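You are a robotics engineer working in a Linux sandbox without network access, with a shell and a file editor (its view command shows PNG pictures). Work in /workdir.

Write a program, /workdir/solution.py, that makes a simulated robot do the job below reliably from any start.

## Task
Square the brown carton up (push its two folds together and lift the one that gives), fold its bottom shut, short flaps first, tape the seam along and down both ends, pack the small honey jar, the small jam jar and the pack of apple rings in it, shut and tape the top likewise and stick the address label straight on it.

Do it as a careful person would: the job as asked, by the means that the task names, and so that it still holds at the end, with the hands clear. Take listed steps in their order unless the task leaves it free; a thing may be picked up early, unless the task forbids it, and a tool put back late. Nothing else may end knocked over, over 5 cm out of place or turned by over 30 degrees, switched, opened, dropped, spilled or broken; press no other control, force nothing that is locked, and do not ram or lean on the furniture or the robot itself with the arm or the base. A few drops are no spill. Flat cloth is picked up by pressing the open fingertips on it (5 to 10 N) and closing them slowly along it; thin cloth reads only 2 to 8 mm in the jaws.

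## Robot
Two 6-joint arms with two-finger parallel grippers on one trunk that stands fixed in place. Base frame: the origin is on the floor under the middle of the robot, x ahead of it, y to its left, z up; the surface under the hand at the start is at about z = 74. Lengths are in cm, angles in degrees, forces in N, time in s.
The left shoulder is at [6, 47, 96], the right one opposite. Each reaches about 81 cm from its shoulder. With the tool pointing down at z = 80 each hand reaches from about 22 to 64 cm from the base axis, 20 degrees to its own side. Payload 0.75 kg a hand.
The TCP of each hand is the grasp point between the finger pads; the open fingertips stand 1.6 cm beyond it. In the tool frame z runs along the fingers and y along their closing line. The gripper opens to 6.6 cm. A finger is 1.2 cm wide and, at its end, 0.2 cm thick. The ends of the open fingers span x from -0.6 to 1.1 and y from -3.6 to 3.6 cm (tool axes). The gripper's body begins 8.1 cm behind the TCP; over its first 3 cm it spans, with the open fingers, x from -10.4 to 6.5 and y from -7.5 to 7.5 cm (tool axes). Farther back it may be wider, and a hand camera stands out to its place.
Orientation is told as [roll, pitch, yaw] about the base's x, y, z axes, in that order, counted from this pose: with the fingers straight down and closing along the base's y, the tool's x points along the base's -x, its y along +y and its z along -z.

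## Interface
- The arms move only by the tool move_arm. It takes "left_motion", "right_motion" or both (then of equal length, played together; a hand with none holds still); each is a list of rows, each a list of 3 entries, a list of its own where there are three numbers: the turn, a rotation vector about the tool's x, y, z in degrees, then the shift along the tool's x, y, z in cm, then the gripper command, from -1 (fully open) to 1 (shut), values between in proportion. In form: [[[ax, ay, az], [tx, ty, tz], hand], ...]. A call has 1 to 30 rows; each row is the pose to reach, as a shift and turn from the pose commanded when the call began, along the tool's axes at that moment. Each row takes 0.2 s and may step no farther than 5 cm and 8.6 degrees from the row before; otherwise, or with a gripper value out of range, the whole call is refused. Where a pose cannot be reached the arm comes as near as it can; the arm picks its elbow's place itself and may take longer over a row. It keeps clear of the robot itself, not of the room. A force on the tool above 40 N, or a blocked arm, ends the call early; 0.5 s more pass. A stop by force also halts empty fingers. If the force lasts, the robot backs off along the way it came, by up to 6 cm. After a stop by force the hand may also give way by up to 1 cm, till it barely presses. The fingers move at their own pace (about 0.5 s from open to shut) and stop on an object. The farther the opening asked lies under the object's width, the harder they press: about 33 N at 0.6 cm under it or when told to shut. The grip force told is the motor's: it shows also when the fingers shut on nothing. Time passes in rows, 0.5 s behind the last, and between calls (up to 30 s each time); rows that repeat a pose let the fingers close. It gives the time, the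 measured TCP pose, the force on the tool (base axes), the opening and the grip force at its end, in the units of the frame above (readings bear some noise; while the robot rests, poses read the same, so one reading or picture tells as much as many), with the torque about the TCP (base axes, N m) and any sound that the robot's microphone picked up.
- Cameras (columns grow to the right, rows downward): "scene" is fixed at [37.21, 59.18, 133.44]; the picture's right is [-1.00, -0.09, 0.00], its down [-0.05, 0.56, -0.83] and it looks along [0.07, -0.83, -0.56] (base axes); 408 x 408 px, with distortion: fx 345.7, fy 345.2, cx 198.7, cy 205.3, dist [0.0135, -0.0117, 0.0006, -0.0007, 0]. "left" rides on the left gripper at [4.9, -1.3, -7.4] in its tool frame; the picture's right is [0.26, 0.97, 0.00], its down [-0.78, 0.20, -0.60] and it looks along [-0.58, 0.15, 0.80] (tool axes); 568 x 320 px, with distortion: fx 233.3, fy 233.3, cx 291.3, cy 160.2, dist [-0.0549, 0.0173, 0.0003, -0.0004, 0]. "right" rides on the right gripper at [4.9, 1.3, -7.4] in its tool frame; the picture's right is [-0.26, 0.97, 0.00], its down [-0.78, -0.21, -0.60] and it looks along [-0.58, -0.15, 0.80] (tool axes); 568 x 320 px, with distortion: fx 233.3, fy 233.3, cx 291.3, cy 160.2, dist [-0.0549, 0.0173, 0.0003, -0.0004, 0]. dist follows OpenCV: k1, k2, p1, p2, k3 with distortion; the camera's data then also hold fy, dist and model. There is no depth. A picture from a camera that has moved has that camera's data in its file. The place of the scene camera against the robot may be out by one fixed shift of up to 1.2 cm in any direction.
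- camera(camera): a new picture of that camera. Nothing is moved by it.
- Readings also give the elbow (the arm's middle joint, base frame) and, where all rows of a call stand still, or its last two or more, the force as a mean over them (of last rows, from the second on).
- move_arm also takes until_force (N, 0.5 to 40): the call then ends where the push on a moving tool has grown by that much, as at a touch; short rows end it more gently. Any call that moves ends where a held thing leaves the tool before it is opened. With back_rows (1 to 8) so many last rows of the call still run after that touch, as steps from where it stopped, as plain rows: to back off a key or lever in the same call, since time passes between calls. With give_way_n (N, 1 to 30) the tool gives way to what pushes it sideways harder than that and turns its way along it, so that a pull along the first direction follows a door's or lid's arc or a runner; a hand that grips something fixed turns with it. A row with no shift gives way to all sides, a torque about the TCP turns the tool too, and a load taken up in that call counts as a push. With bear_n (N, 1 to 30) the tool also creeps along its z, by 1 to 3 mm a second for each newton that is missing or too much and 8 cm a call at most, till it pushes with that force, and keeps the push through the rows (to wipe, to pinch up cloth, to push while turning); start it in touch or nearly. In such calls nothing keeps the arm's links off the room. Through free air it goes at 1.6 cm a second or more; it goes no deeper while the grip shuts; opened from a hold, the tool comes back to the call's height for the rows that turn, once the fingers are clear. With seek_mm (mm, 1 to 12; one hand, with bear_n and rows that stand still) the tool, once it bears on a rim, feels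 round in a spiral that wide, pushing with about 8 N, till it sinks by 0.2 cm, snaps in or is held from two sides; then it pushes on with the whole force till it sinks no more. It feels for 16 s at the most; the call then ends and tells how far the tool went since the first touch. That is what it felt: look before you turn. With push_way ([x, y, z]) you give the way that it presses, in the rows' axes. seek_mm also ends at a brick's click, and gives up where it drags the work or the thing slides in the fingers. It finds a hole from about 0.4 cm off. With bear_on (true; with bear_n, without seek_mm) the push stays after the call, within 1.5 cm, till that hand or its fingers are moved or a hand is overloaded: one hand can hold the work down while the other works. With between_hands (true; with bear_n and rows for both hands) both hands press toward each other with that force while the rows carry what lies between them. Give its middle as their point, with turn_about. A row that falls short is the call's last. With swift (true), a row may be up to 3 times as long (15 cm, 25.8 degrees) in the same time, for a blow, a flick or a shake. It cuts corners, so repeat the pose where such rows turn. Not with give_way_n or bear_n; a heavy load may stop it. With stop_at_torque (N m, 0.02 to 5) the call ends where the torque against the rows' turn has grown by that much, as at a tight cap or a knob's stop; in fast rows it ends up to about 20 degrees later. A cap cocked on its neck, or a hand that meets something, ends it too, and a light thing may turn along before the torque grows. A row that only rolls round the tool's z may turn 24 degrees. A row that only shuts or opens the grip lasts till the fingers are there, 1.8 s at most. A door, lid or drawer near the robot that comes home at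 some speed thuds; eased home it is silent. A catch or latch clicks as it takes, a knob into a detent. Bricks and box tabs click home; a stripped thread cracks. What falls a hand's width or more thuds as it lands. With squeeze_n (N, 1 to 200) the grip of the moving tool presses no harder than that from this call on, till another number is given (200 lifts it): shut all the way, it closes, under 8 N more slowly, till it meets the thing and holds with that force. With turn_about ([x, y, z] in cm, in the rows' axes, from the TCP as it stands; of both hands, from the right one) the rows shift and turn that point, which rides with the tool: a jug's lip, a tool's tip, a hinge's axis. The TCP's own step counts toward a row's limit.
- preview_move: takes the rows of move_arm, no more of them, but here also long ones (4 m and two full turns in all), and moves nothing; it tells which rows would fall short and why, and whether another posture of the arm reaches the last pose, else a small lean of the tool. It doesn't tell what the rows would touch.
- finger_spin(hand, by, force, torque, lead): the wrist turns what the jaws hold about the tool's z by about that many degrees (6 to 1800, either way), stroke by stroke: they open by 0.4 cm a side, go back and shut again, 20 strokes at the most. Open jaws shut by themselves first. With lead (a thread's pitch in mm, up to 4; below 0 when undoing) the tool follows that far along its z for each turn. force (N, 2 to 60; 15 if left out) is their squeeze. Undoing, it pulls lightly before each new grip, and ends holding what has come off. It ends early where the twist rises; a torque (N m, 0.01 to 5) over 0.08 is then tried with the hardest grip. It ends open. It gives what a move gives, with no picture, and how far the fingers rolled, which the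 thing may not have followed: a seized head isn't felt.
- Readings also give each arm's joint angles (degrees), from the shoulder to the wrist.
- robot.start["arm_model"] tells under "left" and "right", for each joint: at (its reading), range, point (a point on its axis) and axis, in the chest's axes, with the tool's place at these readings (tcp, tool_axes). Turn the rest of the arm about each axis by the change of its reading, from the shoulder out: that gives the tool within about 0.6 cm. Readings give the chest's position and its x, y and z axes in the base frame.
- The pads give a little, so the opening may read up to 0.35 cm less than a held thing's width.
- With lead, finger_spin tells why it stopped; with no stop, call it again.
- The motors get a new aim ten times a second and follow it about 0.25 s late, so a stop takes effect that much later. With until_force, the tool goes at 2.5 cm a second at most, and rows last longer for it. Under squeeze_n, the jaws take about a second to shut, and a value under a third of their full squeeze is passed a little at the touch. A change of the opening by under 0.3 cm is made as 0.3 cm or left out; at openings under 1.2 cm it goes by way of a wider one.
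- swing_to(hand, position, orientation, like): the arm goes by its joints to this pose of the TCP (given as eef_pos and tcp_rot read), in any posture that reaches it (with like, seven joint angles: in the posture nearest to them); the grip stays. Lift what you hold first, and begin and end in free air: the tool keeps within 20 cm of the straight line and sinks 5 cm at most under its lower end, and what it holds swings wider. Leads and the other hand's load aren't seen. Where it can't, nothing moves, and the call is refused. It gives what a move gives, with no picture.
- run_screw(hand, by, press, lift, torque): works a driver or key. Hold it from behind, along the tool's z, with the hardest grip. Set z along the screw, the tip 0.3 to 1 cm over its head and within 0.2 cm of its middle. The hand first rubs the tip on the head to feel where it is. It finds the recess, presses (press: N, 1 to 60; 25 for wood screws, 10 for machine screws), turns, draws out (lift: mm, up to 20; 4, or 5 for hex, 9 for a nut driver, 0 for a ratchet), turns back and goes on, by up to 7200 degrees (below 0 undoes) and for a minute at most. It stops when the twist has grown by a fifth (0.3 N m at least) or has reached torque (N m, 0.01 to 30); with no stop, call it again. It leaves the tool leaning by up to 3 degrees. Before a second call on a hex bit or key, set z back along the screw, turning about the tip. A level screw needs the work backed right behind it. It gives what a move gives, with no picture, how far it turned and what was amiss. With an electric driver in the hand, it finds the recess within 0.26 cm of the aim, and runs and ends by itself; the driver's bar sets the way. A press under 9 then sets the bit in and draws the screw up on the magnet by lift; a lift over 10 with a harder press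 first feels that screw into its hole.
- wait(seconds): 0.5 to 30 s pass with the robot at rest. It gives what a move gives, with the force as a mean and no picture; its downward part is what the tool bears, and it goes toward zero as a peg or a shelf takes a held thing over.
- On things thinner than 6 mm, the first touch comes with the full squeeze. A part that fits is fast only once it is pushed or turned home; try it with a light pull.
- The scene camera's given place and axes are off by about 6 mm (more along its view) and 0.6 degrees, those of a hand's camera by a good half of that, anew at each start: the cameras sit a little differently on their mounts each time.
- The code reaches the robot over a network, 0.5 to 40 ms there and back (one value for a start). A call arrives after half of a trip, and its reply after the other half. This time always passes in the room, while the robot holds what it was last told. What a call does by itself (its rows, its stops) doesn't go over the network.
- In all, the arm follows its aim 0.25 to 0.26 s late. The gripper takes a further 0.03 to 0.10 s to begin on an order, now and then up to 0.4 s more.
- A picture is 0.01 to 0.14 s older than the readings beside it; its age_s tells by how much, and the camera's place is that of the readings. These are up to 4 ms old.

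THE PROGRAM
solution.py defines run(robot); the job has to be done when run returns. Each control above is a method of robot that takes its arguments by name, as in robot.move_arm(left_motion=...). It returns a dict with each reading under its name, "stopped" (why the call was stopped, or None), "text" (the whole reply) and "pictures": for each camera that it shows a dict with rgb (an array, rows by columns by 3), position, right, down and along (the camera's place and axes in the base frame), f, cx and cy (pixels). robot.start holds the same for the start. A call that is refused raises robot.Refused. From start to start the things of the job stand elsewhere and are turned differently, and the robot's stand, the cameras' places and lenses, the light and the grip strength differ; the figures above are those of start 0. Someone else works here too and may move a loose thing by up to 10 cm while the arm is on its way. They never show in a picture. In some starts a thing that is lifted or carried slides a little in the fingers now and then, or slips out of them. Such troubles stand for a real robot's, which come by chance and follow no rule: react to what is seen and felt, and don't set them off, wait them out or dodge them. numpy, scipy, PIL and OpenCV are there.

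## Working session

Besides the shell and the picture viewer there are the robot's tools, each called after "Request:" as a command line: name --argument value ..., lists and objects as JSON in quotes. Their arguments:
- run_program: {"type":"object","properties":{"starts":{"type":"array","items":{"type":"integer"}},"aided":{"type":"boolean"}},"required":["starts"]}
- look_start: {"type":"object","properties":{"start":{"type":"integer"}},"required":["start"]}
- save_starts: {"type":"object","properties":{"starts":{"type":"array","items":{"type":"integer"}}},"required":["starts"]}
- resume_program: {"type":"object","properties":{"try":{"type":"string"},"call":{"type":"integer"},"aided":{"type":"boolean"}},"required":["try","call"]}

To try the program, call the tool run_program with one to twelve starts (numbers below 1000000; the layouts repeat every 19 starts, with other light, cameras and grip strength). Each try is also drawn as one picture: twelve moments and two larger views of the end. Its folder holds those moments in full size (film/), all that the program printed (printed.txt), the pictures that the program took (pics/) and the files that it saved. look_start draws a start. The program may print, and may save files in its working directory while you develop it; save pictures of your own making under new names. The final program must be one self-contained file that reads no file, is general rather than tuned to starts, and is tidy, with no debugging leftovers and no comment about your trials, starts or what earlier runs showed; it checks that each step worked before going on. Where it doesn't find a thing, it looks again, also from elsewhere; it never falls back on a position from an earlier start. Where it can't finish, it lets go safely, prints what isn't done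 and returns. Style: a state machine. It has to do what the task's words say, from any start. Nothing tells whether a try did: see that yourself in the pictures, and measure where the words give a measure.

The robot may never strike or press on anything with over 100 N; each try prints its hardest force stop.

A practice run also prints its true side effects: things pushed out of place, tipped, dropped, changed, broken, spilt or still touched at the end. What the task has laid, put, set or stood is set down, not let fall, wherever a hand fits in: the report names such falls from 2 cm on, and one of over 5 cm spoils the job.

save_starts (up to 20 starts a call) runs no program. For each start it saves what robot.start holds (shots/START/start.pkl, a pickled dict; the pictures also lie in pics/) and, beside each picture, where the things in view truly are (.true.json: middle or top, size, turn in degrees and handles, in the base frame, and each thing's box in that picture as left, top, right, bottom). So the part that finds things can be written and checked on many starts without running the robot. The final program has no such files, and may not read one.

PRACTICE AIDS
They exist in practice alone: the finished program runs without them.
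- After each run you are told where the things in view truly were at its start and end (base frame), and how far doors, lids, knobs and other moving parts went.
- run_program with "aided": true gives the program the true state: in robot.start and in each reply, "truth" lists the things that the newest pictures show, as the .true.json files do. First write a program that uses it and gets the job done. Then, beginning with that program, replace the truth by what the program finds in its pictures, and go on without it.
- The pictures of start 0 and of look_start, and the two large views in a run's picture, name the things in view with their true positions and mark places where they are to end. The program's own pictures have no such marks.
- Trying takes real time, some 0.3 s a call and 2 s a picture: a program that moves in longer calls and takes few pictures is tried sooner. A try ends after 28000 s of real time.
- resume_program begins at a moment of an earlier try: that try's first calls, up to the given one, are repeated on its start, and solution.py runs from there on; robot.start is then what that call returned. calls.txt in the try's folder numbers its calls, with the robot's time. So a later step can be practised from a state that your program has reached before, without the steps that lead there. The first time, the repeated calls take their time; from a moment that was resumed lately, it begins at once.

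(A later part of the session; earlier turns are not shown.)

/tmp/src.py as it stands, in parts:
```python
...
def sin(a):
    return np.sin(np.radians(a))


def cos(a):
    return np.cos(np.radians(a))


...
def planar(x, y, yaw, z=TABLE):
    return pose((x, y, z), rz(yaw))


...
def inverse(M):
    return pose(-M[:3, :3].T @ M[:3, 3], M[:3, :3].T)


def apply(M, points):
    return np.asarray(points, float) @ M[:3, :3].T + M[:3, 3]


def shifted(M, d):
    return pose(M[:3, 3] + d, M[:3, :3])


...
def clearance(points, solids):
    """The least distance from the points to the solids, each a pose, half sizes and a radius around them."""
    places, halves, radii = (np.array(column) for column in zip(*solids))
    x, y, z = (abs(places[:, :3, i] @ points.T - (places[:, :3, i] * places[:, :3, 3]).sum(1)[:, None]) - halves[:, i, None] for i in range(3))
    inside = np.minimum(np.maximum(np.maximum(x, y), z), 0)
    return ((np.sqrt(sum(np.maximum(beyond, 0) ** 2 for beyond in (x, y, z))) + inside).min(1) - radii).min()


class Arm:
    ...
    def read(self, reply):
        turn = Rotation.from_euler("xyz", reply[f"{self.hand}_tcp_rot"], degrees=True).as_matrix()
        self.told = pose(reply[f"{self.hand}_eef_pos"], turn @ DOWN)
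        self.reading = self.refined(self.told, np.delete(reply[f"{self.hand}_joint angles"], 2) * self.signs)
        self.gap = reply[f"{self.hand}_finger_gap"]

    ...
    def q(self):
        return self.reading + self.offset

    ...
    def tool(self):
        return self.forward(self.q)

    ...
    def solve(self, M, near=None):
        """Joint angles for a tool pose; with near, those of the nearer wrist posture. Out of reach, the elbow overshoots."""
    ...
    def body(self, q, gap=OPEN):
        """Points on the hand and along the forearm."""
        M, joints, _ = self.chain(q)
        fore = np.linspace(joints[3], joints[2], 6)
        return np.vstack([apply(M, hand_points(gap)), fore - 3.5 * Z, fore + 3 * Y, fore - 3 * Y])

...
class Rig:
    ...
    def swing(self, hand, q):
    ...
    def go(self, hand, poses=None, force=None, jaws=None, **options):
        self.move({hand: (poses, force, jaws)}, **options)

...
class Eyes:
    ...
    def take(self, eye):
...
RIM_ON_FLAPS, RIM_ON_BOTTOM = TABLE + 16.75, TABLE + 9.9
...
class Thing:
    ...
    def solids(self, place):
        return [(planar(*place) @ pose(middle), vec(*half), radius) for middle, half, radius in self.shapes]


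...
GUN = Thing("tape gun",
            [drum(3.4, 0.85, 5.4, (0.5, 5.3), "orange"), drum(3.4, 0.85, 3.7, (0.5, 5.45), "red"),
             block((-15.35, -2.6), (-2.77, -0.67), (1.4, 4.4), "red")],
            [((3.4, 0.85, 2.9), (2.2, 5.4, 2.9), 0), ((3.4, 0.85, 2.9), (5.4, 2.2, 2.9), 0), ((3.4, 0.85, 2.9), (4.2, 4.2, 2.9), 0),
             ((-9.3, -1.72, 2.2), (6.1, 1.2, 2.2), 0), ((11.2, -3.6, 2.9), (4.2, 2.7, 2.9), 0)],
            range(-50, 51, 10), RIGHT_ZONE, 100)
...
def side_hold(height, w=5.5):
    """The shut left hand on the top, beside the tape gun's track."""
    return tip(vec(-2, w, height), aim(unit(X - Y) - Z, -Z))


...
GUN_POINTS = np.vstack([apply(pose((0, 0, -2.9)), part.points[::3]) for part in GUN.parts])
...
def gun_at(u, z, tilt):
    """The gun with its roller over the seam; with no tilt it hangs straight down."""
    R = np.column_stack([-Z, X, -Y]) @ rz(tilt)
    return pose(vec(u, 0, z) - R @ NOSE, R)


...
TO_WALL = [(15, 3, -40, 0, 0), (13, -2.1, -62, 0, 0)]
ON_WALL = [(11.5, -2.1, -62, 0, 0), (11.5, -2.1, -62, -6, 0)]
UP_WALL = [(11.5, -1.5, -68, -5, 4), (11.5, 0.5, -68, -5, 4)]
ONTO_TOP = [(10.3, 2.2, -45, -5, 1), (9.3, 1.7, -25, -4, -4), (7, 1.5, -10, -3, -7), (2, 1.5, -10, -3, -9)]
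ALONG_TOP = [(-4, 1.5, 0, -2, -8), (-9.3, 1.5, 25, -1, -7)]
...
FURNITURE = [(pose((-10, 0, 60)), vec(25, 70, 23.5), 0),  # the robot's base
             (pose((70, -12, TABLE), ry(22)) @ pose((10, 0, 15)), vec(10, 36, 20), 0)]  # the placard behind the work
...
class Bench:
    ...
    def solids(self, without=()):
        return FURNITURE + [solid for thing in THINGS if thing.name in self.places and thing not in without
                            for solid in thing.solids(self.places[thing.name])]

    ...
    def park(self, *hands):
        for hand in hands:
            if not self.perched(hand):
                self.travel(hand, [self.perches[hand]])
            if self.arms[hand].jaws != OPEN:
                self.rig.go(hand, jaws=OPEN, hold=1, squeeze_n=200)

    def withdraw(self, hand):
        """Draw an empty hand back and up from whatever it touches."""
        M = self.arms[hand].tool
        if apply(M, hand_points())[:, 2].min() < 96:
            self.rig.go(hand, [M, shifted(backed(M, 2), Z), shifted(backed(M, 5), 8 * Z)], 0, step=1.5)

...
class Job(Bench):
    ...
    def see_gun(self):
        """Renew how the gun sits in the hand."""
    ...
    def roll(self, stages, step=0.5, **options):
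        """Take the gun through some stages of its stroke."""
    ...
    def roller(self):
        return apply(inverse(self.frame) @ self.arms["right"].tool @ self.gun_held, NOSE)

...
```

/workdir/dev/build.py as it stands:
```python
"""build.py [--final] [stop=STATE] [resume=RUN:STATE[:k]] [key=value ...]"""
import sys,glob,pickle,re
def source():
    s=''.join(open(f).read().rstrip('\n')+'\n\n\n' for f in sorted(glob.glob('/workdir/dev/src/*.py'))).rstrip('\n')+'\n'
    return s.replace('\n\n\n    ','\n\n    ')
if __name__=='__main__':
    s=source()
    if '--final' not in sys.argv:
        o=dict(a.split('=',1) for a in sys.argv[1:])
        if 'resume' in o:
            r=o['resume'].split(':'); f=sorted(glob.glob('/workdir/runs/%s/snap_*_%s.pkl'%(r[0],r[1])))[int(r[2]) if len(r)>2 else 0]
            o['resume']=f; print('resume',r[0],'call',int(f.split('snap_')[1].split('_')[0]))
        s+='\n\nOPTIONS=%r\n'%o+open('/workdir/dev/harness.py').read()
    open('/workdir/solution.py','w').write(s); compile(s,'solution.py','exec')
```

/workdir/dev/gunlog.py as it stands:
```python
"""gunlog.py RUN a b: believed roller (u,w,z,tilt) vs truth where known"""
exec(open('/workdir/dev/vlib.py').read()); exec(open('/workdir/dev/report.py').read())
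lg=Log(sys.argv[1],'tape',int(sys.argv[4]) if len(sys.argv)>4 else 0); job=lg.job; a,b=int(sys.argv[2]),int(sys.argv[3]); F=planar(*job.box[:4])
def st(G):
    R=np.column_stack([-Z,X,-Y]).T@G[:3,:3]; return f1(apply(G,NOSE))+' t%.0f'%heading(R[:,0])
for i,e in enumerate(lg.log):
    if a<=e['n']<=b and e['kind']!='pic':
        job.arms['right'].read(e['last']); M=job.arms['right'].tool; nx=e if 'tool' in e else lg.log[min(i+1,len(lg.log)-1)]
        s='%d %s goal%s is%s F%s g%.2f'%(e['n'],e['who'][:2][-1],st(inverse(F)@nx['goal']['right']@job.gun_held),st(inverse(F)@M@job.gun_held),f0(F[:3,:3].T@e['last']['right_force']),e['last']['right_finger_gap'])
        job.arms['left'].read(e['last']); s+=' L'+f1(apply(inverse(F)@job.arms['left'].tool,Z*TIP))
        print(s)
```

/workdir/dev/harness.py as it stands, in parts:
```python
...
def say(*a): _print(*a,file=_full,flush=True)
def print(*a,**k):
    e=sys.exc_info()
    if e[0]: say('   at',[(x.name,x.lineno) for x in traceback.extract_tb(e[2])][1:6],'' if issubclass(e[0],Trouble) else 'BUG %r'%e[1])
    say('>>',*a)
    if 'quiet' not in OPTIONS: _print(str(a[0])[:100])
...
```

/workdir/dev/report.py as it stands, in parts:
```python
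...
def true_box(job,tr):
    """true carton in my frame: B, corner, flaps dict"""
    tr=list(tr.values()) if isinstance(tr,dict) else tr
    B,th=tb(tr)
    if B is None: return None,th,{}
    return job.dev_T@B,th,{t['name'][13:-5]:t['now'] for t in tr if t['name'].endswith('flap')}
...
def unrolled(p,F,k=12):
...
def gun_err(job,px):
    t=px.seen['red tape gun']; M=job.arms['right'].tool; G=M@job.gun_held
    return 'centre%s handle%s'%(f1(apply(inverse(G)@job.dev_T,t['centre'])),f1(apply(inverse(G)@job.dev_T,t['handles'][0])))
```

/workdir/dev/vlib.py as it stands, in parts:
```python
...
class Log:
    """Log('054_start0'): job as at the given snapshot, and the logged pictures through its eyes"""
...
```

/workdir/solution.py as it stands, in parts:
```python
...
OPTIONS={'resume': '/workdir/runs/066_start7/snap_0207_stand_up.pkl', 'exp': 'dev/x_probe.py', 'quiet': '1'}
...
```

View /workdir/view/a.png

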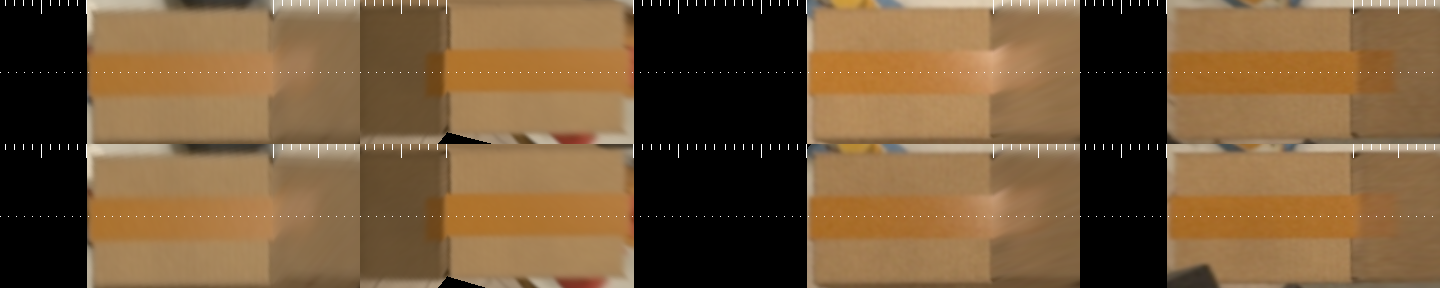

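```bash
cd /workdir && sed -i 's/F=planar(\*job.box\[:4\])/F=job.frame/' dev/gunlog.py && python3 dev/gunlog.py 066_start17 290 312; grep -n "tape>" runs/065_start18/full.txt; python3 dev/gunlog.py 065_start18 300 325
```

```text
290 take_gun:1632 goal(15.3 3.2 7.4) t-25 is(15.2 3.2 7.2) t-26 F(-6 -9 -11) g2.18 L(-6.2 -0.1 0.7)
291 take_gun:1632 goal(17.0 -0.0 8.0) t-0 is(16.9 -0.1 7.8) t-0 F(-6 -9 -12) g2.18 L(-6.2 -0.1 0.7)
292 tape:1662 goal(15.0 0.0 3.0) t-40 is(15.1 -0.2 2.6) t-40 F(-13 -10 -9) g2.18 L(-6.2 -0.1 0.7)
294 tape:1663 goal(15.0 0.0 3.0) t-40 is(15.1 -0.2 2.6) t-40 F(-12 -9 -8) g2.18 L(-6.2 -0.1 0.7)
296 tape:1664 goal(12.8 0.5 -2.1) t-62 is(12.7 0.4 -2.7) t-62 F(-14 -10 -4) g2.18 L(-6.2 -0.1 0.7)
297 tape:1666 goal(11.3 0.5 -2.1) t-62 is(11.2 0.4 -3.1) t-63 F(20 9 -7) g2.18 L(-6.2 -0.1 0.7)
298 tape:1668 goal(11.3 0.5 0.5) t-68 is(11.1 0.3 0.5) t-70 F(3 -0 -9) g2.21 L(-6.2 -0.1 0.7)
299 tape:1670 goal(11.1 0.5 1.3) t-65 is(10.3 0.5 1.3) t-68 F(17 11 -7) g2.18 L(-6.2 -0.1 0.7)
300 tape:1673 goal(9.2 0.5 1.5) t-28 is(8.9 0.4 1.2) t-29 F(11 8 3) g2.18 L(-6.2 -0.1 0.7)
301 tape:1673 goal(1.9 0.5 1.3) t-10 is(1.2 -0.0 0.8) t-11 F(4 8 6) g2.18 L(-6.2 -0.1 0.7)
302 tape:1674 goal(1.9 0.5 1.3) t-10 is(1.1 -0.0 0.8) t-11 F(3 6 5) g2.18 L(-6.0 -0.1 3.7)
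303 tape:1675 goal(1.9 0.5 1.3) t-10 is(1.1 -0.1 0.8) t-11 F(2 6 3) g2.18 L(-1.8 5.5 0.9)
304 tape:1676 goal(1.9 0.5 1.3) t-10 is(1.1 -0.1 0.8) t-11 F(1 2 2) g2.18 L(-2.0 5.2 0.8)
305 tape:1677 goal(-6.1 0.5 0.8) t9 is(-6.3 0.4 0.9) t9 F(4 -6 3) g2.18 L(-2.0 5.2 0.8)
306 tape:1677 goal(-9.3 0.5 1.3) t25 is(-9.4 0.2 0.9) t24 F(5 -7 -1) g2.18 L(-2.0 5.2 0.8)
307 tape:1678 goal(-11.3 0.5 0.5) t60 is(-10.8 -0.0 -0.8) t59 F(10 -8 -5) g2.18 L(-2.0 5.1 0.8)
308 tape:1678 goal(-11.3 0.5 -4.5) t69 is(-10.6 0.1 -4.9) t69 F(-4 2 -1) g2.18 L(-2.0 5.1 0.8)
309 tape:1679 goal(-11.8 0.5 -4.9) t26 is(-11.6 0.2 -5.3) t27 F(-11 8 -1) g2.21 L(-2.0 5.1 0.8)
310 tape:1679 goal(-11.9 0.5 -4.8) t25 is(-11.8 0.2 -5.3) t25 F(-10 7 1) g2.21 L(-2.0 5.1 0.8)
311 tape:1680 goal(-16.1 0.5 7.8) t-0 is(-16.2 0.5 7.5) t-0 F(-1 1 -9) g2.18 L(-2.0 5.1 0.8)
312 return_gun:1700 goal(-16.1 0.5 7.8) t-0 is(-16.3 0.5 7.7) t-1 F(-1 2 -7) g2.18 L(-4.6 7.8 11.5)
15:328 tape>return_gun ..r.r.....r.rrrr....rrrr.rr..r.s......
37:605 tape>return_gun ..r.r..r.rrrr....rrrr.rr..rrsr.s......
300 step:1243 goal(17.0 -0.0 8.0) t0 is(17.0 -0.2 7.9) t-0 F(-3 -9 -12) g2.18 L(-6.3 -0.2 0.6)
301 tape:1510 goal(15.0 -0.0 3.0) t-40 is(15.1 -0.3 2.6) t-40 F(-9 -8 -8) g2.18 L(-6.3 -0.2 0.6)
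303 tape:1511 goal(15.0 -0.0 3.0) t-40 is(15.1 -0.2 2.7) t-40 F(-9 -7 -7) g2.18 L(-6.3 -0.2 0.6)
305 tape:1512 goal(12.9 0.2 -3.2) t-61 is(12.9 -0.1 -3.6) t-61 F(-10 -7 -3) g2.18 L(-6.3 -0.1 0.6)
306 tape:1513 goal(11.4 0.2 -3.2) t-61 is(11.1 -0.0 -4.1) t-62 F(12 5 -7) g2.18 L(-6.3 -0.1 0.6)
307 tape:1515 goal(11.4 0.2 0.3) t-67 is(10.8 0.1 0.6) t-70 F(2 1 -8) g2.18 L(-6.3 -0.1 0.6)
308 tape:1517 goal(11.2 0.2 1.1) t-64 is(10.2 0.2 1.2) t-67 F(12 8 -7) g2.18 L(-6.3 -0.1 0.6)
309 tape:1517 goal(11.2 0.2 1.8) t-64 is(10.3 -0.0 1.8) t-66 F(-0 1 -9) g2.18 L(-6.3 -0.1 0.6)
310 tape:1517 goal(11.2 0.2 2.5) t-64 is(10.4 0.1 2.5) t-66 F(7 6 -7) g2.18 L(-6.3 -0.1 0.6)
311 tape:1517 goal(11.2 0.2 3.2) t-64 is(10.4 -0.1 3.2) t-66 F(1 1 -10) g2.18 L(-6.3 -0.1 0.6)
312 tape:1520 goal(9.0 0.2 1.4) t-22 is(8.8 -0.1 0.9) t-23 F(10 8 3) g2.18 L(-6.3 -0.1 0.6)
313 tape:1520 goal(2.1 0.2 1.3) t-9 is(1.5 -0.5 0.7) t-10 F(5 8 6) g2.18 L(-6.3 -0.1 0.6)
314 step:1243 goal(2.1 0.2 1.3) t-9 is(1.5 -0.5 0.7) t-10 F(2 7 5) g2.18 L(-6.1 0.1 3.2)
315 step:1243 goal(2.1 0.2 1.3) t-9 is(1.4 -0.5 0.7) t-10 F(2 6 3) g2.18 L(-1.9 5.6 0.8)
316 step:1243 goal(2.1 0.2 1.3) t-9 is(1.5 -0.5 0.7) t-10 F(3 5 4) g2.18 L(-2.0 5.3 0.7)
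317 tape:1524 goal(-5.9 0.2 0.9) t11 is(-6.1 0.1 0.8) t10 F(4 -5 1) g2.18 L(-2.0 5.2 0.7)
318 tape:1524 goal(-9.1 0.2 1.4) t26 is(-9.3 -0.2 0.8) t25 F(6 -6 -3) g2.18 L(-2.0 5.2 0.7)
319 tape:1525 goal(-11.2 0.2 0.8) t61 is(-11.0 -0.4 -0.6) t60 F(11 -8 -5) g2.18 L(-2.0 5.2 0.7)
320 tape:1525 goal(-11.3 0.2 -4.2) t70 is(-10.7 -0.2 -4.7) t70 F(-6 1 -1) g2.21 L(-2.0 5.2 0.7)
321 tape:1526 goal(-11.6 0.2 -4.7) t27 is(-11.4 -0.1 -5.2) t28 F(-12 7 -0) g2.21 L(-1.9 5.2 0.7)
322 tape:1526 goal(-11.7 0.2 -4.7) t26 is(-11.5 -0.1 -5.2) t26 F(-11 7 0) g2.21 L(-1.9 5.2 0.7)
323 tape:1527 goal(-15.8 0.2 7.8) t1 is(-16.1 0.1 7.4) t1 F(-2 2 -9) g2.18 L(-2.0 5.2 0.7)
324 step:1243 goal(-15.8 0.2 7.8) t1 is(-16.1 0.2 7.6) t0 F(-2 3 -7) g2.18 L(-7.9 11.7 10.6)
325 park:1103 goal(-15.8 0.2 7.8) t1 is(-16.1 0.2 7.7) t0 F(-1 3 -6) g2.18 L(-15.4 17.0 9.4)
```

```bash
cd /workdir && python3 -c "
import cv2,numpy as np,glob
fs=sorted(glob.glob('runs/06[1-5]*/tape_*.png')); print(fs)
ims=[cv2.imread(f) for f in fs]; W=max(i.shape[1] for i in ims)
im=np.vstack([np.pad(i,((0,0),(0,W-i.shape[1]),(0,0))) for i in ims]); print(im.shape)
cv2.imwrite('view/a.png',cv2.resize(im,None,fx=min(1,1400/W),fy=min(1,1400/W)))"; grep -h "tape" runs/06[1-4]*/printed.txt | cut -c1-200 | head -30; ls runs/06[34]*/ | grep -v "^p[0-9]\|snap" | head -40
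```

```text
['runs/065_start18/tape_341.png', 'runs/065_start18/tape_618.png', 'runs/065_start18/tape_742.png']
(576, 1440, 3)
runs/063_start0/:
calls.txt
film
film.png
log.pkl
pics
printed.txt
solution.py

runs/064_start0/:
calls.txt
film
film.png
log.pkl
pics
printed.txt
solution.py
```

View /workdir/view/a.png

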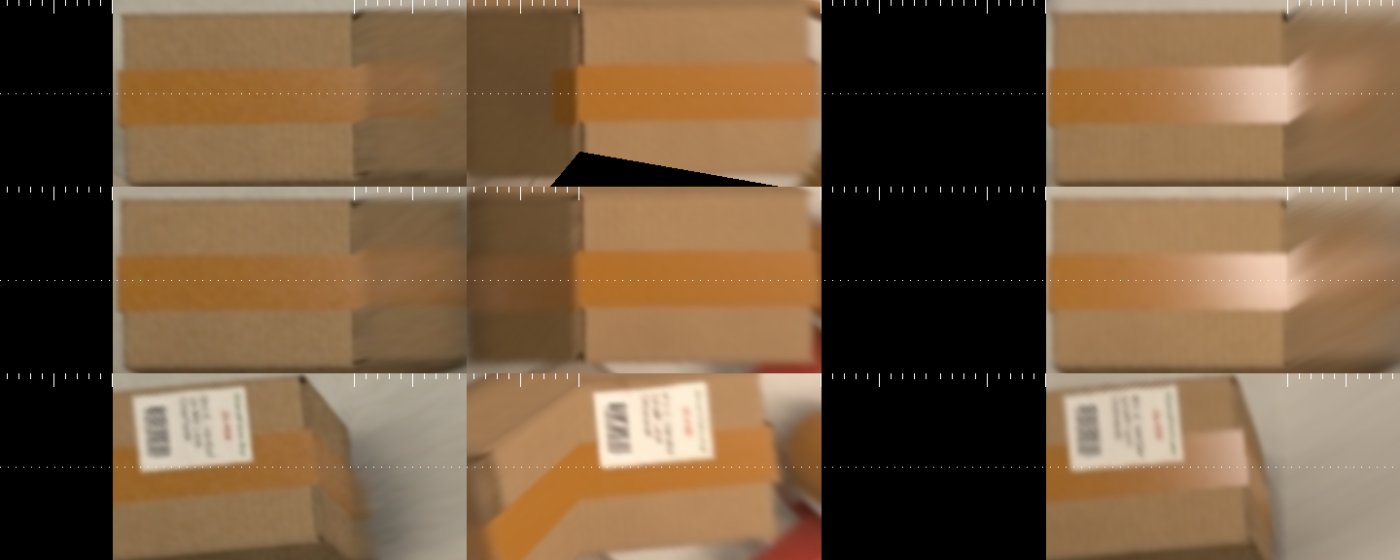

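```bash
cd /workdir && grep -n "TO_WALL =\|ON_WALL =\|UP_WALL =\|ONTO_TOP =\|ALONG_TOP =\|DOWN_WALL =\|^CUT =\|^AWAY =" -h runs/06[1345]_start*/solution.py runs/065_start18/solution.py | cut -c1-170 | awk '!s[$0]++' | head -60; cat runs/063_start0/printed.txt | cut -c1-220 | head -30; cat runs/064_start0/printed.txt | cut -c1-220 | head -30; ls runs/064_start0/pics | head
```

```text
996:TO_WALL = [(15, 3, -40, 0, 0), (13, -3.5, -62, 0, 0)]
997:ON_WALL = [(11.5, -3.5, -62, 0, 0), (11.5, -3.5, -62, -6, 0)]
998:UP_WALL = [(11.5, -2, -68, -5, 4), (11.5, 0.5, -68, -5, 4)]
999:ONTO_TOP = [(10.3, 2.2, -45, -5, 1), (9.3, 1.7, -25, -4, -4), (7, 1.5, -10, -3, -7), (2, 1.5, -10, -3, -9)]
1000:ALONG_TOP = [(-4, 1.5, 0, -2, -8), (-9.5, 1.5, 25, -1, -5), (-11, 1.2, 45, -1, -4), (-11.5, 0.3, 60, 2, -3)]
1001:DOWN_WALL = [(-11.5, -2, 66, 4, -2), (-11.5, -4.5, 66, 4, -2)]
1002:CUT = [(-10.35 - max(1.15, 2.3 * cos(tilt) - 1.3 * sin(tilt)), -5, tilt, 3, -2) for tilt in (55, 45, 35, 25)]
1003:AWAY = [(-15, -5, 20, 0, 0), (-16, 8, 0, 0, 0)]
1001:TO_WALL = [(15, 3, -40, 0, 0), (13, -3, -62, 0, 0)]
1002:ON_WALL = [(11.5, -3, -62, 0, 0), (11.5, -3, -62, -6, 0)]
1003:UP_WALL = [(11.5, -2, -68, -5, 4), (11.5, 0.5, -68, -5, 4)]
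1004:ONTO_TOP = [(10.3, 2.2, -45, -5, 1), (9.3, 1.7, -25, -4, -4), (7, 1.5, -10, -3, -7), (2, 1.5, -10, -3, -9)]
1005:ALONG_TOP = [(-4, 1.5, 0, -2, -8), (-9.5, 1.5, 25, -1, -5), (-11, 1.2, 45, -1, -4), (-11.5, 0.3, 60, 2, -3)]
1006:DOWN_WALL = [(-11.5, -2, 66, 4, -2), (-11.5, -7.3, 66, 4, -2)]
1007:CUT = [(u, -7.3, tilt, 3, -2) for u, tilt in ((-11.5, 55), (-11.5, 45), (-12.2, 35), (-14, 25), (-15.5, 15))]
1008:AWAY = [(-17, -5, 15, 0, 0), (-16, 8, 0, 0, 0)]
1005:ALONG_TOP = [(-4, 1.5, 0, -2, -8), (-9.3, 1.5, 25, -1, -7)]
1006:DOWN_WALL = [(-10.8, 1.4, 45, 0, -6), (-11.4, 0.7, 60, 4, -5), (-11.5, 0, 69, 7, -2), (-11.5, -4.3, 69, 7, -1)]
1007:CUT = [(-10.35 - max(1.15, 2.3 * cos(tilt) - 1.3 * sin(tilt)), -4.6, tilt, 4, -2) for tilt in (55, 45, 35, 25)]
1008:AWAY = [(-15, -5, 20, 0, 0), (-16, 8, 0, 0, 0)]
  !! 264 roll:1488 heard: rip
  !! 265 roll:1488 heard: rip
  !! 270 roll:1488 heard: rip
  !! 271 roll:1488 heard: rip, rip, rip, rip
  !! 275 roll:1488 heard: rip, rip, rip
  !! 276 roll:1488 heard: rip, rip
280 (-11.5, -7.3, 55) (-11.3 -0.4 -8.5) centre(-0.3 0.1 -0.1) handle(-9.6 -1.4 -0.1)
282 (-11.5, -7.3, 45) (-11.4 -0.4 -8.4) centre(-0.3 0.0 -0.1) handle(-9.7 -1.4 0.0)
284 (-12.2, -7.3, 35) (-12.8 -0.4 -7.9) centre(-0.2 0.1 -0.1) handle(-9.7 -1.4 0.0)
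286 (-14, -7.3, 25) (-14.2 -0.2 -7.6) centre(-0.3 0.1 -0.1) handle(-9.7 -1.4 -0.0)
288 (-15.5, -7.3, 15) (-15.6 -0.1 -7.1) centre(-0.4 -0.0 -0.1) handle(-9.7 -1.5 -0.1)
  !! 289 roll:1488 heard: snap
(-10.8, 1.4, 45, 0, -6) (-11.5 -0.7 -0.1) centre(-0.3 0.1 -0.1)  []
(-11.4, 0.7, 60, 4, -5) (-11.3 -0.6 -0.7) centre(-0.3 0.1 -0.2)  []
(-11.5, 0, 70, 7, -2) (-11.1 -0.4 -0.7) centre(-0.2 0.1 -0.2)  []
(-11.5, -1.2, 72, 7, -1) (-11.1 -0.3 -1.7) centre(-0.2 0.1 -0.2)  ['rip']
(-11.5, -2.4, 72, 7, -1) (-11.1 -0.3 -3.0) centre(-0.2 -0.0 -0.2) []
(-11.5, -3.6, 72, 7, -1) (-11.1 -0.3 -4.2) centre(-0.2 0.0 -0.2)  []
(-11.5, -4.8, 72, 7, -1) (-11.1 -0.4 -5.5) centre(-0.2 0.1 -0.3)  []
(-11.5, -6, 72, 7, -1) (-11.0 -0.4 -6.5) centre(-0.2 0.1 -0.3)  []
(-11.5, -7, 72, 7, -1) (-11.0 -0.3 -7.6) centre(-0.3 0.0 -0.2)  []
(-11.5, -7, 60, 6, 0) (-10.8 -0.5 -7.9) centre(-0.2 -0.0 -0.2) []
(-11.5, -7, 50, 6, 0) (-10.7 -0.4 -7.8) centre(-0.1 -0.1 -0.1) []
(-11.5, -7, 42, 6, 0) (-11.1 -0.3 -7.3) centre(-0.1 -0.1 -0.2) []
(-12.2, -6.5, 35, 4, 0) (-11.7 -0.2 -6.8) centre(-0.2 -0.2 -0.2) []
(-13, -6, 28, 3, 0) (-12.3 -0.2 -6.4) centre(-0.2 -0.1 -0.1) []
300_left.json
300_left.png
302_scene.json
302_scene.png
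304_right.json
304_right.png
322_scene.json
322_scene.png
324_scene.json
324_scene.png
```

```bash
cd /workdir && cat > /tmp/tl.py <<'E'
exec(open('/workdir/dev/vlib.py').read())
lg=Log('066_start17','tape',0); job=lg.job; arm=job.arms['right']
FURNITURE[0]=(*FURNITURE[0][:2],2.1)
for spot in ((39,-17,-50),(41,-18,-50),(40,-20,-56),(42,-20,-62)):
  for rim in (RIM_ON_FLAPS,RIM_ON_BOTTOM):
    F=planar(*spot,rim); q=arm.solve(F@gun_at(0,1.5,0)@inverse(job.gun_held)); q=arm.solve(F@gun_at(0,1.5,0)@inverse(job.gun_held),lg.job.arms['right'].q); out=[]
    for tilt in (25,50,69,80,90,100):
        M=F@gun_at(-11.5,-5,tilt)@inverse(job.gun_held); q=arm.solve(M,q)
        P=arm.body(q,2.2)
        if tilt>60: print(spot,rim,tilt,q.round(),'tip',M[:3,3].round(),'base %.1f'%clearance(P,FURNITURE),'things %.1f'%clearance(np.vstack([P,apply(M@job.gun_held,GUN_POINTS)]),job.solids([GUN])[2:]),'low %.1f'%(P[:,2].min()))
E
python3 /tmp/tl.py
```

```text
(39, -17, -50) 90.75 69 [ 94.  53.  52. -68. 101.  32.] tip [20.  5. 96.] base 5.2 things 15.6 low 90.8
(39, -17, -50) 90.75 80 [ 96.  65.  41. -75. 107.  25.] tip [19.  6. 92.] base 0.4 things 15.4 low 86.0
(39, -17, -50) 90.75 90 [ 96.  77.  29. -83. 110.  17.] tip [19.  7. 89.] base -4.0 things 15.2 low 81.6
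(39, -17, -50) 90.75 100 [ 96.  90.  13. -93. 112.   6.] tip [19.  7. 86.] base -8.0 things 14.8 low 77.3
(39, -17, -50) 83.9 69 [ 94.  59.  54. -67.  98.  39.] tip [20.  5. 89.] base -1.6 things 12.6 low 84.0
(39, -17, -50) 83.9 80 [ 96.  73.  38. -74. 105.  30.] tip [19.  6. 86.] base -6.4 things 12.9 low 79.2
(39, -17, -50) 83.9 90 [ 96.  91.  12. -84. 110.  16.] tip [19.  7. 82.] base -9.5 things 12.5 low 75.6
(39, -17, -50) 83.9 100 [ 96.  96.   5. -90. 112.  13.] tip [19.  7. 79.] base -9.0 things 12.0 low 74.4
(41, -18, -50) 90.75 69 [ 92.  50.  58. -68.  98.  34.] tip [22.  4. 96.] base 5.2 things 14.3 low 90.8
(41, -18, -50) 90.75 80 [ 94.  61.  49. -75. 104.  29.] tip [21.  5. 92.] base 0.4 things 13.9 low 86.0
(41, -18, -50) 90.75 90 [ 94.  72.  40. -82. 108.  23.] tip [21.  6. 89.] base -4.0 things 13.5 low 81.6
(41, -18, -50) 90.75 100 [ 95.  83.  30. -90. 110.  15.] tip [21.  6. 86.] base -6.8 things 13.0 low 76.5
(41, -18, -50) 83.9 69 [ 92.  57.  59. -67.  96.  41.] tip [22.  4. 89.] base -1.6 things 11.3 low 84.0
(41, -18, -50) 83.9 80 [ 94.  70.  46. -74. 103.  34.] tip [21.  5. 86.] base -6.0 things 11.3 low 79.2
(41, -18, -50) 83.9 90 [ 95.  84.  29. -82. 108.  23.] tip [21.  6. 82.] base -7.4 things 10.9 low 74.8
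(41, -18, -50) 83.9 100 [ 95.  97.  10. -91. 111.  13.] tip [21.  6. 79.] base -10.6 things 10.3 low 72.1
(40, -20, -56) 90.75 69 [ 90.  55.  49. -68. 104.  31.] tip [24.  4. 96.] base 5.2 things 14.1 low 90.8
(40, -20, -56) 90.75 80 [ 92.  67.  36. -76. 109.  23.] tip [23.  5. 92.] base 0.4 things 13.5 low 86.0
(40, -20, -56) 90.75 90 [ 92.  83.  18. -85. 113.  11.] tip [22.  6. 89.] base -4.0 things 13.0 low 81.6
(40, -20, -56) 90.75 100 [ 92.  90.  10. -92. 114.   6.] tip [22.  6. 86.] base -5.1 things 12.5 low 78.6
(40, -20, -56) 83.9 69 [ 90.  61.  50. -66. 101.  39.] tip [24.  4. 89.] base -1.6 things 11.3 low 84.0
(40, -20, -56) 83.9 80 [ 92.  76.  32. -74. 108.  28.] tip [23.  5. 86.] base -5.9 things 11.1 low 79.2
(40, -20, -56) 83.9 90 [ 92.  91.  10. -83. 112.  16.] tip [22.  6. 82.] base -5.8 things 10.4 low 76.8
(40, -20, -56) 83.9 100 [ 92.  96.   3. -90. 114.  13.] tip [22.  6. 79.] base -6.5 things 9.8 low 75.6
(42, -20, -62) 90.75 69 [ 85.  72.  13. -73. 110.  15.] tip [28.  5. 96.] base 6.9 things 11.4 low 91.5
(42, -20, -62) 90.75 80 [ 86.  78.   5. -80. 112.  12.] tip [28.  7. 92.] base 5.0 things 10.4 low 89.9
(42, -20, -62) 90.75 90 [ 87.  84.  -0. -86. 114.   8.] tip [27.  7. 89.] base 2.8 things 9.6 low 88.0
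(42, -20, -62) 90.75 100 [ 87.  89.  -4. -92. 115.   5.] tip [27.  8. 86.] base 0.6 things 8.9 low 85.6
(42, -20, -62) 83.9 69 [ 85.  79.  14. -70. 109.  21.] tip [28.  5. 89.] base 0.1 things 7.7 low 84.2
(42, -20, -62) 83.9 80 [ 86.  85.   3. -77. 111.  18.] tip [28.  7. 86.] base -0.3 things 7.6 low 84.2
(42, -20, -62) 83.9 90 [ 87.  90.  -4. -83. 113.  15.] tip [27.  7. 82.] base -0.7 things 7.2 low 83.6
(42, -20, -62) 83.9 100 [ 87.  95. -11. -90. 115.  11.] tip [27.  8. 79.] base -1.4 things 6.3 low 82.6
```

```bash
cd /workdir
cat > dev/x_near.py <<'E'
def experiment(job,px):
    F=job.frame; s=job
    def st(tag):
        h=list(s.rig.heard); s.rig.heard.clear(); s.eyes.take('scene'); t=px.seen['red tape gun']; B,_,_=true_box(job,px.seen)
        G=s.arms['right'].tool@s.gun_held; c,hd=[apply(inverse(F)@job.dev_T,p) for p in (t['centre'],t['handles'][0])]
        d=hd-c; tilt=np.degrees(np.arctan2(-d[0],d[2]))+10.4*float(OPTIONS.get('sg',1))
        say(tag,'roller',f1(s.roller()),gun_err(job,px),'F',f0(F[:3,:3].T@px.last['right_force']),'g',s.arms['right'].gap,'box',f1(apply(inverse(F),B[:3,3])),h)
    s.roll(TO_WALL[:1],1.5); s.see_gun(); s.roll(TO_WALL,1.5); s.strips+=1
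    s.roll(ON_WALL,0.4,hold=3); st('onwall'); wall=s.roller()[0]; s.roll(UP_WALL)
    for z in (1.3,2,2.7):
        s.roll([(11.3,z,-65,-5,4)])
        if s.roller()[0]<wall-0.65: break
    s.roll(ONTO_TOP)
    s.rig.go("left", shifted(s.arms["left"].goal, 4 * Z), 0, step=1)
    s.rig.go("left", [F @ side_hold(4), F @ side_hold(1.2)], jaws=0)
    s.rig.go("left", F @ side_hold(0.6), -float(OPTIONS.get('L',12)) * Z, step=0.5)
    s.roll(ALONG_TOP); st('top')
    N,T,D=(float(OPTIONS.get(k,v)) for k,v in (('N',10),('T',69),('D',-6)))
    for stage in [(-10.8, 1.4, 45, 0, -6), (-11.4, 0.7, min(60,T), 4, -5), (-11.5, 0, T, N, -2)]+[(-11.5,z,T,N,-1) for z in np.arange(-.75,D-.1,-.75)]:
        s.roll([stage]); st(f1(stage))
    for tilt in (55,45,38,32,25):
        s.roll([(-10.35 - max(1.15, 2.3 * cos(tilt) - 1.3 * sin(tilt)), D, tilt, 4, -1)]); st('cut %d'%tilt)
    s.roll([(-15,D,20,0,0),(-16,8,0,0,0)],1.5); st('away')
    s.withdraw('left'); s.park('left'); ps=[s.eyes.take('scene'),s.eyes.take('left')]
    cv2.imwrite('tape_x.png',np.hstack([unrolled(p,F,14) for p in ps]))
E
python3 dev/build.py resume=066_start17:tape:0 exp=dev/x_near.py quiet=1 N=10 L=16
```

```text
resume 066_start17 call 291
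```

Request:
resume_program --try "066_start17" --call 291 --aided true

```text
start 17: the program ran to its end; ended at 532 s after 59 calls; force stops 1, the hardest at 40 N; side effects: parcel gun is still touched; picture: runs/068_start17/film.png
truly, at the start (base frame, cm): brown carton middle [49.9, -20.8, 74.2], turned -85.0 degrees; small honey jar middle [44.7, 1.9, 78.2], turned -174.0 degrees; brown carton inside top [45.7, -21.2, 81.3], turned -85.0 degrees; small jam jar middle [44.0, 9.2, 78.2], turned -174.0 degrees; pack of apple rings middle [43.3, 16.6, 78.3], turned -174.0 degrees; address label middle [60.8, 9.0, 81.5], turned -95.0 degrees; farm goods board middle [44.0, 9.2, 74.4], turned -174.0 degrees; brown carton left bottom flap middle [41.7, -18.6, 74.8], turned to 0.0 degrees (shut 90.0, open 0.0); brown carton front bottom flap middle [41.6, -21.6, 74.2], turned to 0.0 degrees (shut 90.0, open 0.0); label feeder middle [64.3, 8.7, 77.7], turned -95.0 degrees; brown carton left wall middle [49.6, -17.8, 74.8], turned to 2.0 degrees (shut 90.0, open 0.0); brown carton back bottom flap middle [42.9, -35.5, 75.1], turned to 0.0 degrees (shut 90.0, open 0.0); brown carton right bottom flap middle [43.5, -38.5, 74.4], turned to -0.0 degrees (shut 90.0, open 0.0); brown carton back wall middle [51.2, -34.8, 75.1], turned to 178.0 degrees (shut 90.0, open 0.0); brown carton left top flap middle [57.6, -17.1, 74.8], turned to 0.0 degrees (shut 90.0, open 0.0); brown carton front top flap middle [58.2, -20.0, 74.2], turned to 0.0 degrees (shut 90.0, open 0.0)
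truly, at the end (base frame, cm): brown carton middle [35.5, -22.5, 85.9], turned -49.0 degrees; small honey jar middle [44.7, 1.9, 78.2], turned -174.0 degrees; brown carton inside top [40.9, -17.8, 90.1], turned -49.0 degrees; small jam jar middle [44.0, 9.2, 78.2], turned -174.0 degrees; pack of apple rings middle [43.3, 16.6, 78.3], turned -174.0 degrees; address label middle [60.8, 9.0, 81.5], turned -95.0 degrees; red tape gun middle [33.7, -9.3, 113.1], turned 117.0 degrees; brown carton left bottom flap middle [36.6, -12.8, 90.3], turned to 90.0 degrees (shut 90.0, open 0.0); brown carton front bottom flap middle [38.2, -20.2, 90.7], turned to 90.3 degrees (shut 90.0, open 0.0); brown carton back bottom flap middle [43.7, -15.5, 90.7], turned to 90.3 degrees (shut 90.0, open 0.0); farm goods board middle [44.0, 9.2, 74.4], turned -174.0 degrees; brown carton left wall middle [34.3, -10.1, 85.9], turned to 89.7 degrees (shut 90.0, open 0.0); brown carton back wall middle [46.4, -13.1, 85.9], turned to 90.3 degrees (shut 90.0, open 0.0); brown carton right bottom flap middle [45.3, -22.8, 90.3], turned to 90.0 degrees (shut 90.0, open 0.0); label feeder middle [64.3, 8.7, 77.7], turned -95.0 degrees; brown carton left top flap middle [34.3, -10.1, 77.9], turned to -0.6 degrees (shut 90.0, open 0.0)
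truly, parts that move: brown carton left bottom flap turns from 90 (shut) to 0 (open) degrees: 0 at the start, 0 to 108.3 on the way, 90 at the end; brown carton front bottom flap turns from 90 (shut) to 0 (open) degrees: 0 at the start, 0 to 90.4 on the way, 90.3 at the end; brown carton left wall turns from 90 (shut) to 0 (open) degrees: 2 at the start, 2 to 134.4 on the way, 89.7 at the end; brown carton back bottom flap turns from 90 (shut) to 0 (open) degrees: 0 at the start, -1.9 to 90.3 on the way, 90.3 at the end; brown carton right bottom flap turns from 90 (shut) to 0 (open) degrees: -0 at the start, -0.9 to 103.5 on the way, 90 at the end; brown carton back wall turns from 90 (shut) to 0 (open) degrees: 178 at the start, 45.6 to 178 on the way, 90.3 at the end; brown carton left top flap turns from 90 (shut) to 0 (open) degrees: 0 at the start, -0.6 to 0 on the way, -0.6 at the end; brown carton front top flap turns from 90 (shut) to 0 (open) degrees: 0 at the start, -1.1 to 1.7 on the way, 0.5 at the end
```

```bash
cd /workdir && cat runs/068_start17/full.txt | cut -c1-200
```

```text
     moved 293 red tape gun (48 -52 77) (59 -40 101) (31 12 6) 131.0
     moved 298 red tape gun (59 -40 101) (58 -38 90) (31 12 6) 129.0
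onwall roller (11.4 -0.1 -3.1) centre(-0.2 -0.1 -0.1) handle(-9.5 -1.9 0.2) F (12 6 -7) g 2.18 box (0.0 -0.1 -4.8) ['rip']
     moved 308 red tape gun (58 -38 90) (34 -10 107) (31 12 6) -50.0
top roller (-9.6 -0.2 1.1) centre(-0.3 -0.3 -0.1) handle(-9.6 -2.1 0.0) F (6 -6 -2) g 2.18 box (-0.0 -0.1 -4.8) ['rip', 'rip', 'rip', 'rip', 'rip', 'rip', 'rip', 'rip', 'rip', 'rip']
     moved 310 red tape gun (34 -10 107) (29 -4 104) (31 12 6) -51.0
(-10.8 1.4 45.0 0.0 -6.0) roller (-11.6 -0.7 -0.3) centre(-0.3 -0.4 -0.1) handle(-9.7 -1.8 0.1) F (9 -7 -7) g 2.18 box (-0.0 -0.1 -4.8) []
     moved 312 red tape gun (29 -4 104) (27 -2 102) (31 12 6) -51.0
(-11.4 0.7 60.0 4.0 -5.0) roller (-11.1 -0.5 -0.6) centre(-0.4 -0.3 0.0) handle(-9.8 -1.8 0.0) F (10 -8 -6) g 2.18 box (-0.0 -0.1 -4.8) []
     moved 314 red tape gun (27 -2 102) (26 -1 100) (31 12 6) -51.0
(-11.5 0.0 69.0 10.0 -2.0) roller (-10.7 -0.5 -0.4) centre(-0.4 -0.3 -0.1) handle(-9.8 -1.6 0.0) F (6 -8 -2) g 2.21 box (-0.0 -0.1 -4.8) ['rip']
(-11.5 -0.8 69.0 10.0 -1.0) roller (-10.6 -0.4 -1.0) centre(-0.4 -0.4 -0.1) handle(-9.8 -1.7 0.0) F (-6 1 1) g 2.21 box (-0.0 -0.0 -4.8) []
(-11.5 -1.5 69.0 10.0 -1.0) roller (-10.6 -0.3 -1.8) centre(-0.3 -0.4 0.0) handle(-9.7 -1.6 0.1) F (-5 0 -0) g 2.21 box (-0.0 -0.0 -4.8) ['rip']
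(-11.5 -2.2 69.0 10.0 -1.0) roller (-10.6 -0.5 -2.4) centre(-0.4 -0.5 -0.0) handle(-9.8 -1.7 0.1) F (-7 2 -0) g 2.21 box (-0.0 -0.1 -4.8) []
(-11.5 -3.0 69.0 10.0 -1.0) roller (-10.5 -0.4 -3.3) centre(-0.3 -0.4 -0.1) handle(-9.7 -1.6 0.1) F (-7 1 2) g 2.21 box (-0.0 -0.1 -4.8) ['rip']
(-11.5 -3.8 69.0 10.0 -1.0) roller (-10.6 -0.3 -3.8) centre(-0.3 -0.4 -0.0) handle(-9.7 -1.6 -0.0) F (-6 -0 0) g 2.21 box (-0.0 -0.1 -4.8) []
(-11.5 -4.5 69.0 10.0 -1.0) roller (-10.5 -0.3 -4.5) centre(-0.3 -0.3 -0.1) handle(-9.8 -1.6 0.1) F (-7 1 0) g 2.21 box (-0.0 -0.1 -4.8) []
(-11.5 -5.2 69.0 10.0 -1.0) roller (-10.5 -0.5 -5.4) centre(-0.3 -0.4 -0.0) handle(-9.8 -1.6 0.1) F (-6 2 1) g 2.21 box (-0.0 -0.1 -4.8) []
(-11.5 -6.0 69.0 10.0 -1.0) roller (-10.5 -0.3 -6.3) centre(-0.4 -0.4 -0.0) handle(-9.8 -1.6 0.1) F (-4 -1 0) g 2.21 box (-0.0 -0.1 -4.8) []
     moved 332 red tape gun (26 -1 94) (28 -3 96) (31 12 6) -51.0
cut 55 roller (-10.6 -0.4 -6.9) centre(-0.3 -0.4 -0.1) handle(-9.7 -1.6 -0.0) F (-11 9 -5) g 2.21 box (-0.0 -0.1 -4.8) []
     moved 334 red tape gun (28 -3 96) (30 -4 97) (31 12 6) -51.0
cut 45 roller (-10.5 -0.4 -6.7) centre(-0.2 -0.4 -0.0) handle(-9.6 -1.6 0.0) F (-10 9 -4) g 2.21 box (-0.0 -0.0 -4.8) []
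     moved 336 red tape gun (30 -4 97) (30 -6 98) (31 12 6) -50.0
cut 38 roller (-11.2 -0.4 -6.6) centre(-0.3 -0.4 -0.1) handle(-9.7 -1.6 0.0) F (-12 8 -2) g 2.21 box (-0.0 -0.0 -4.8) []
cut 32 roller (-11.8 -0.2 -6.4) centre(-0.3 -0.4 -0.0) handle(-9.7 -1.5 -0.1) F (-14 7 0) g 2.21 box (-0.0 -0.1 -4.8) []
cut 25 roller (-12.4 -0.1 -6.0) centre(-0.2 -0.6 0.0) handle(-9.6 -1.5 -0.0) F (-12 7 2) g 2.24 box (-0.0 -0.1 -4.8) []
     moved 342 red tape gun (32 -7 100) (34 -9 113) (31 12 6) 124.0
away roller (-16.1 -0.1 7.7) centre(-0.1 -0.5 -0.1) handle(-9.5 -1.6 0.1) F (-1 1 -8) g 2.21 box (-0.0 -0.0 -4.8) ['snap']
```

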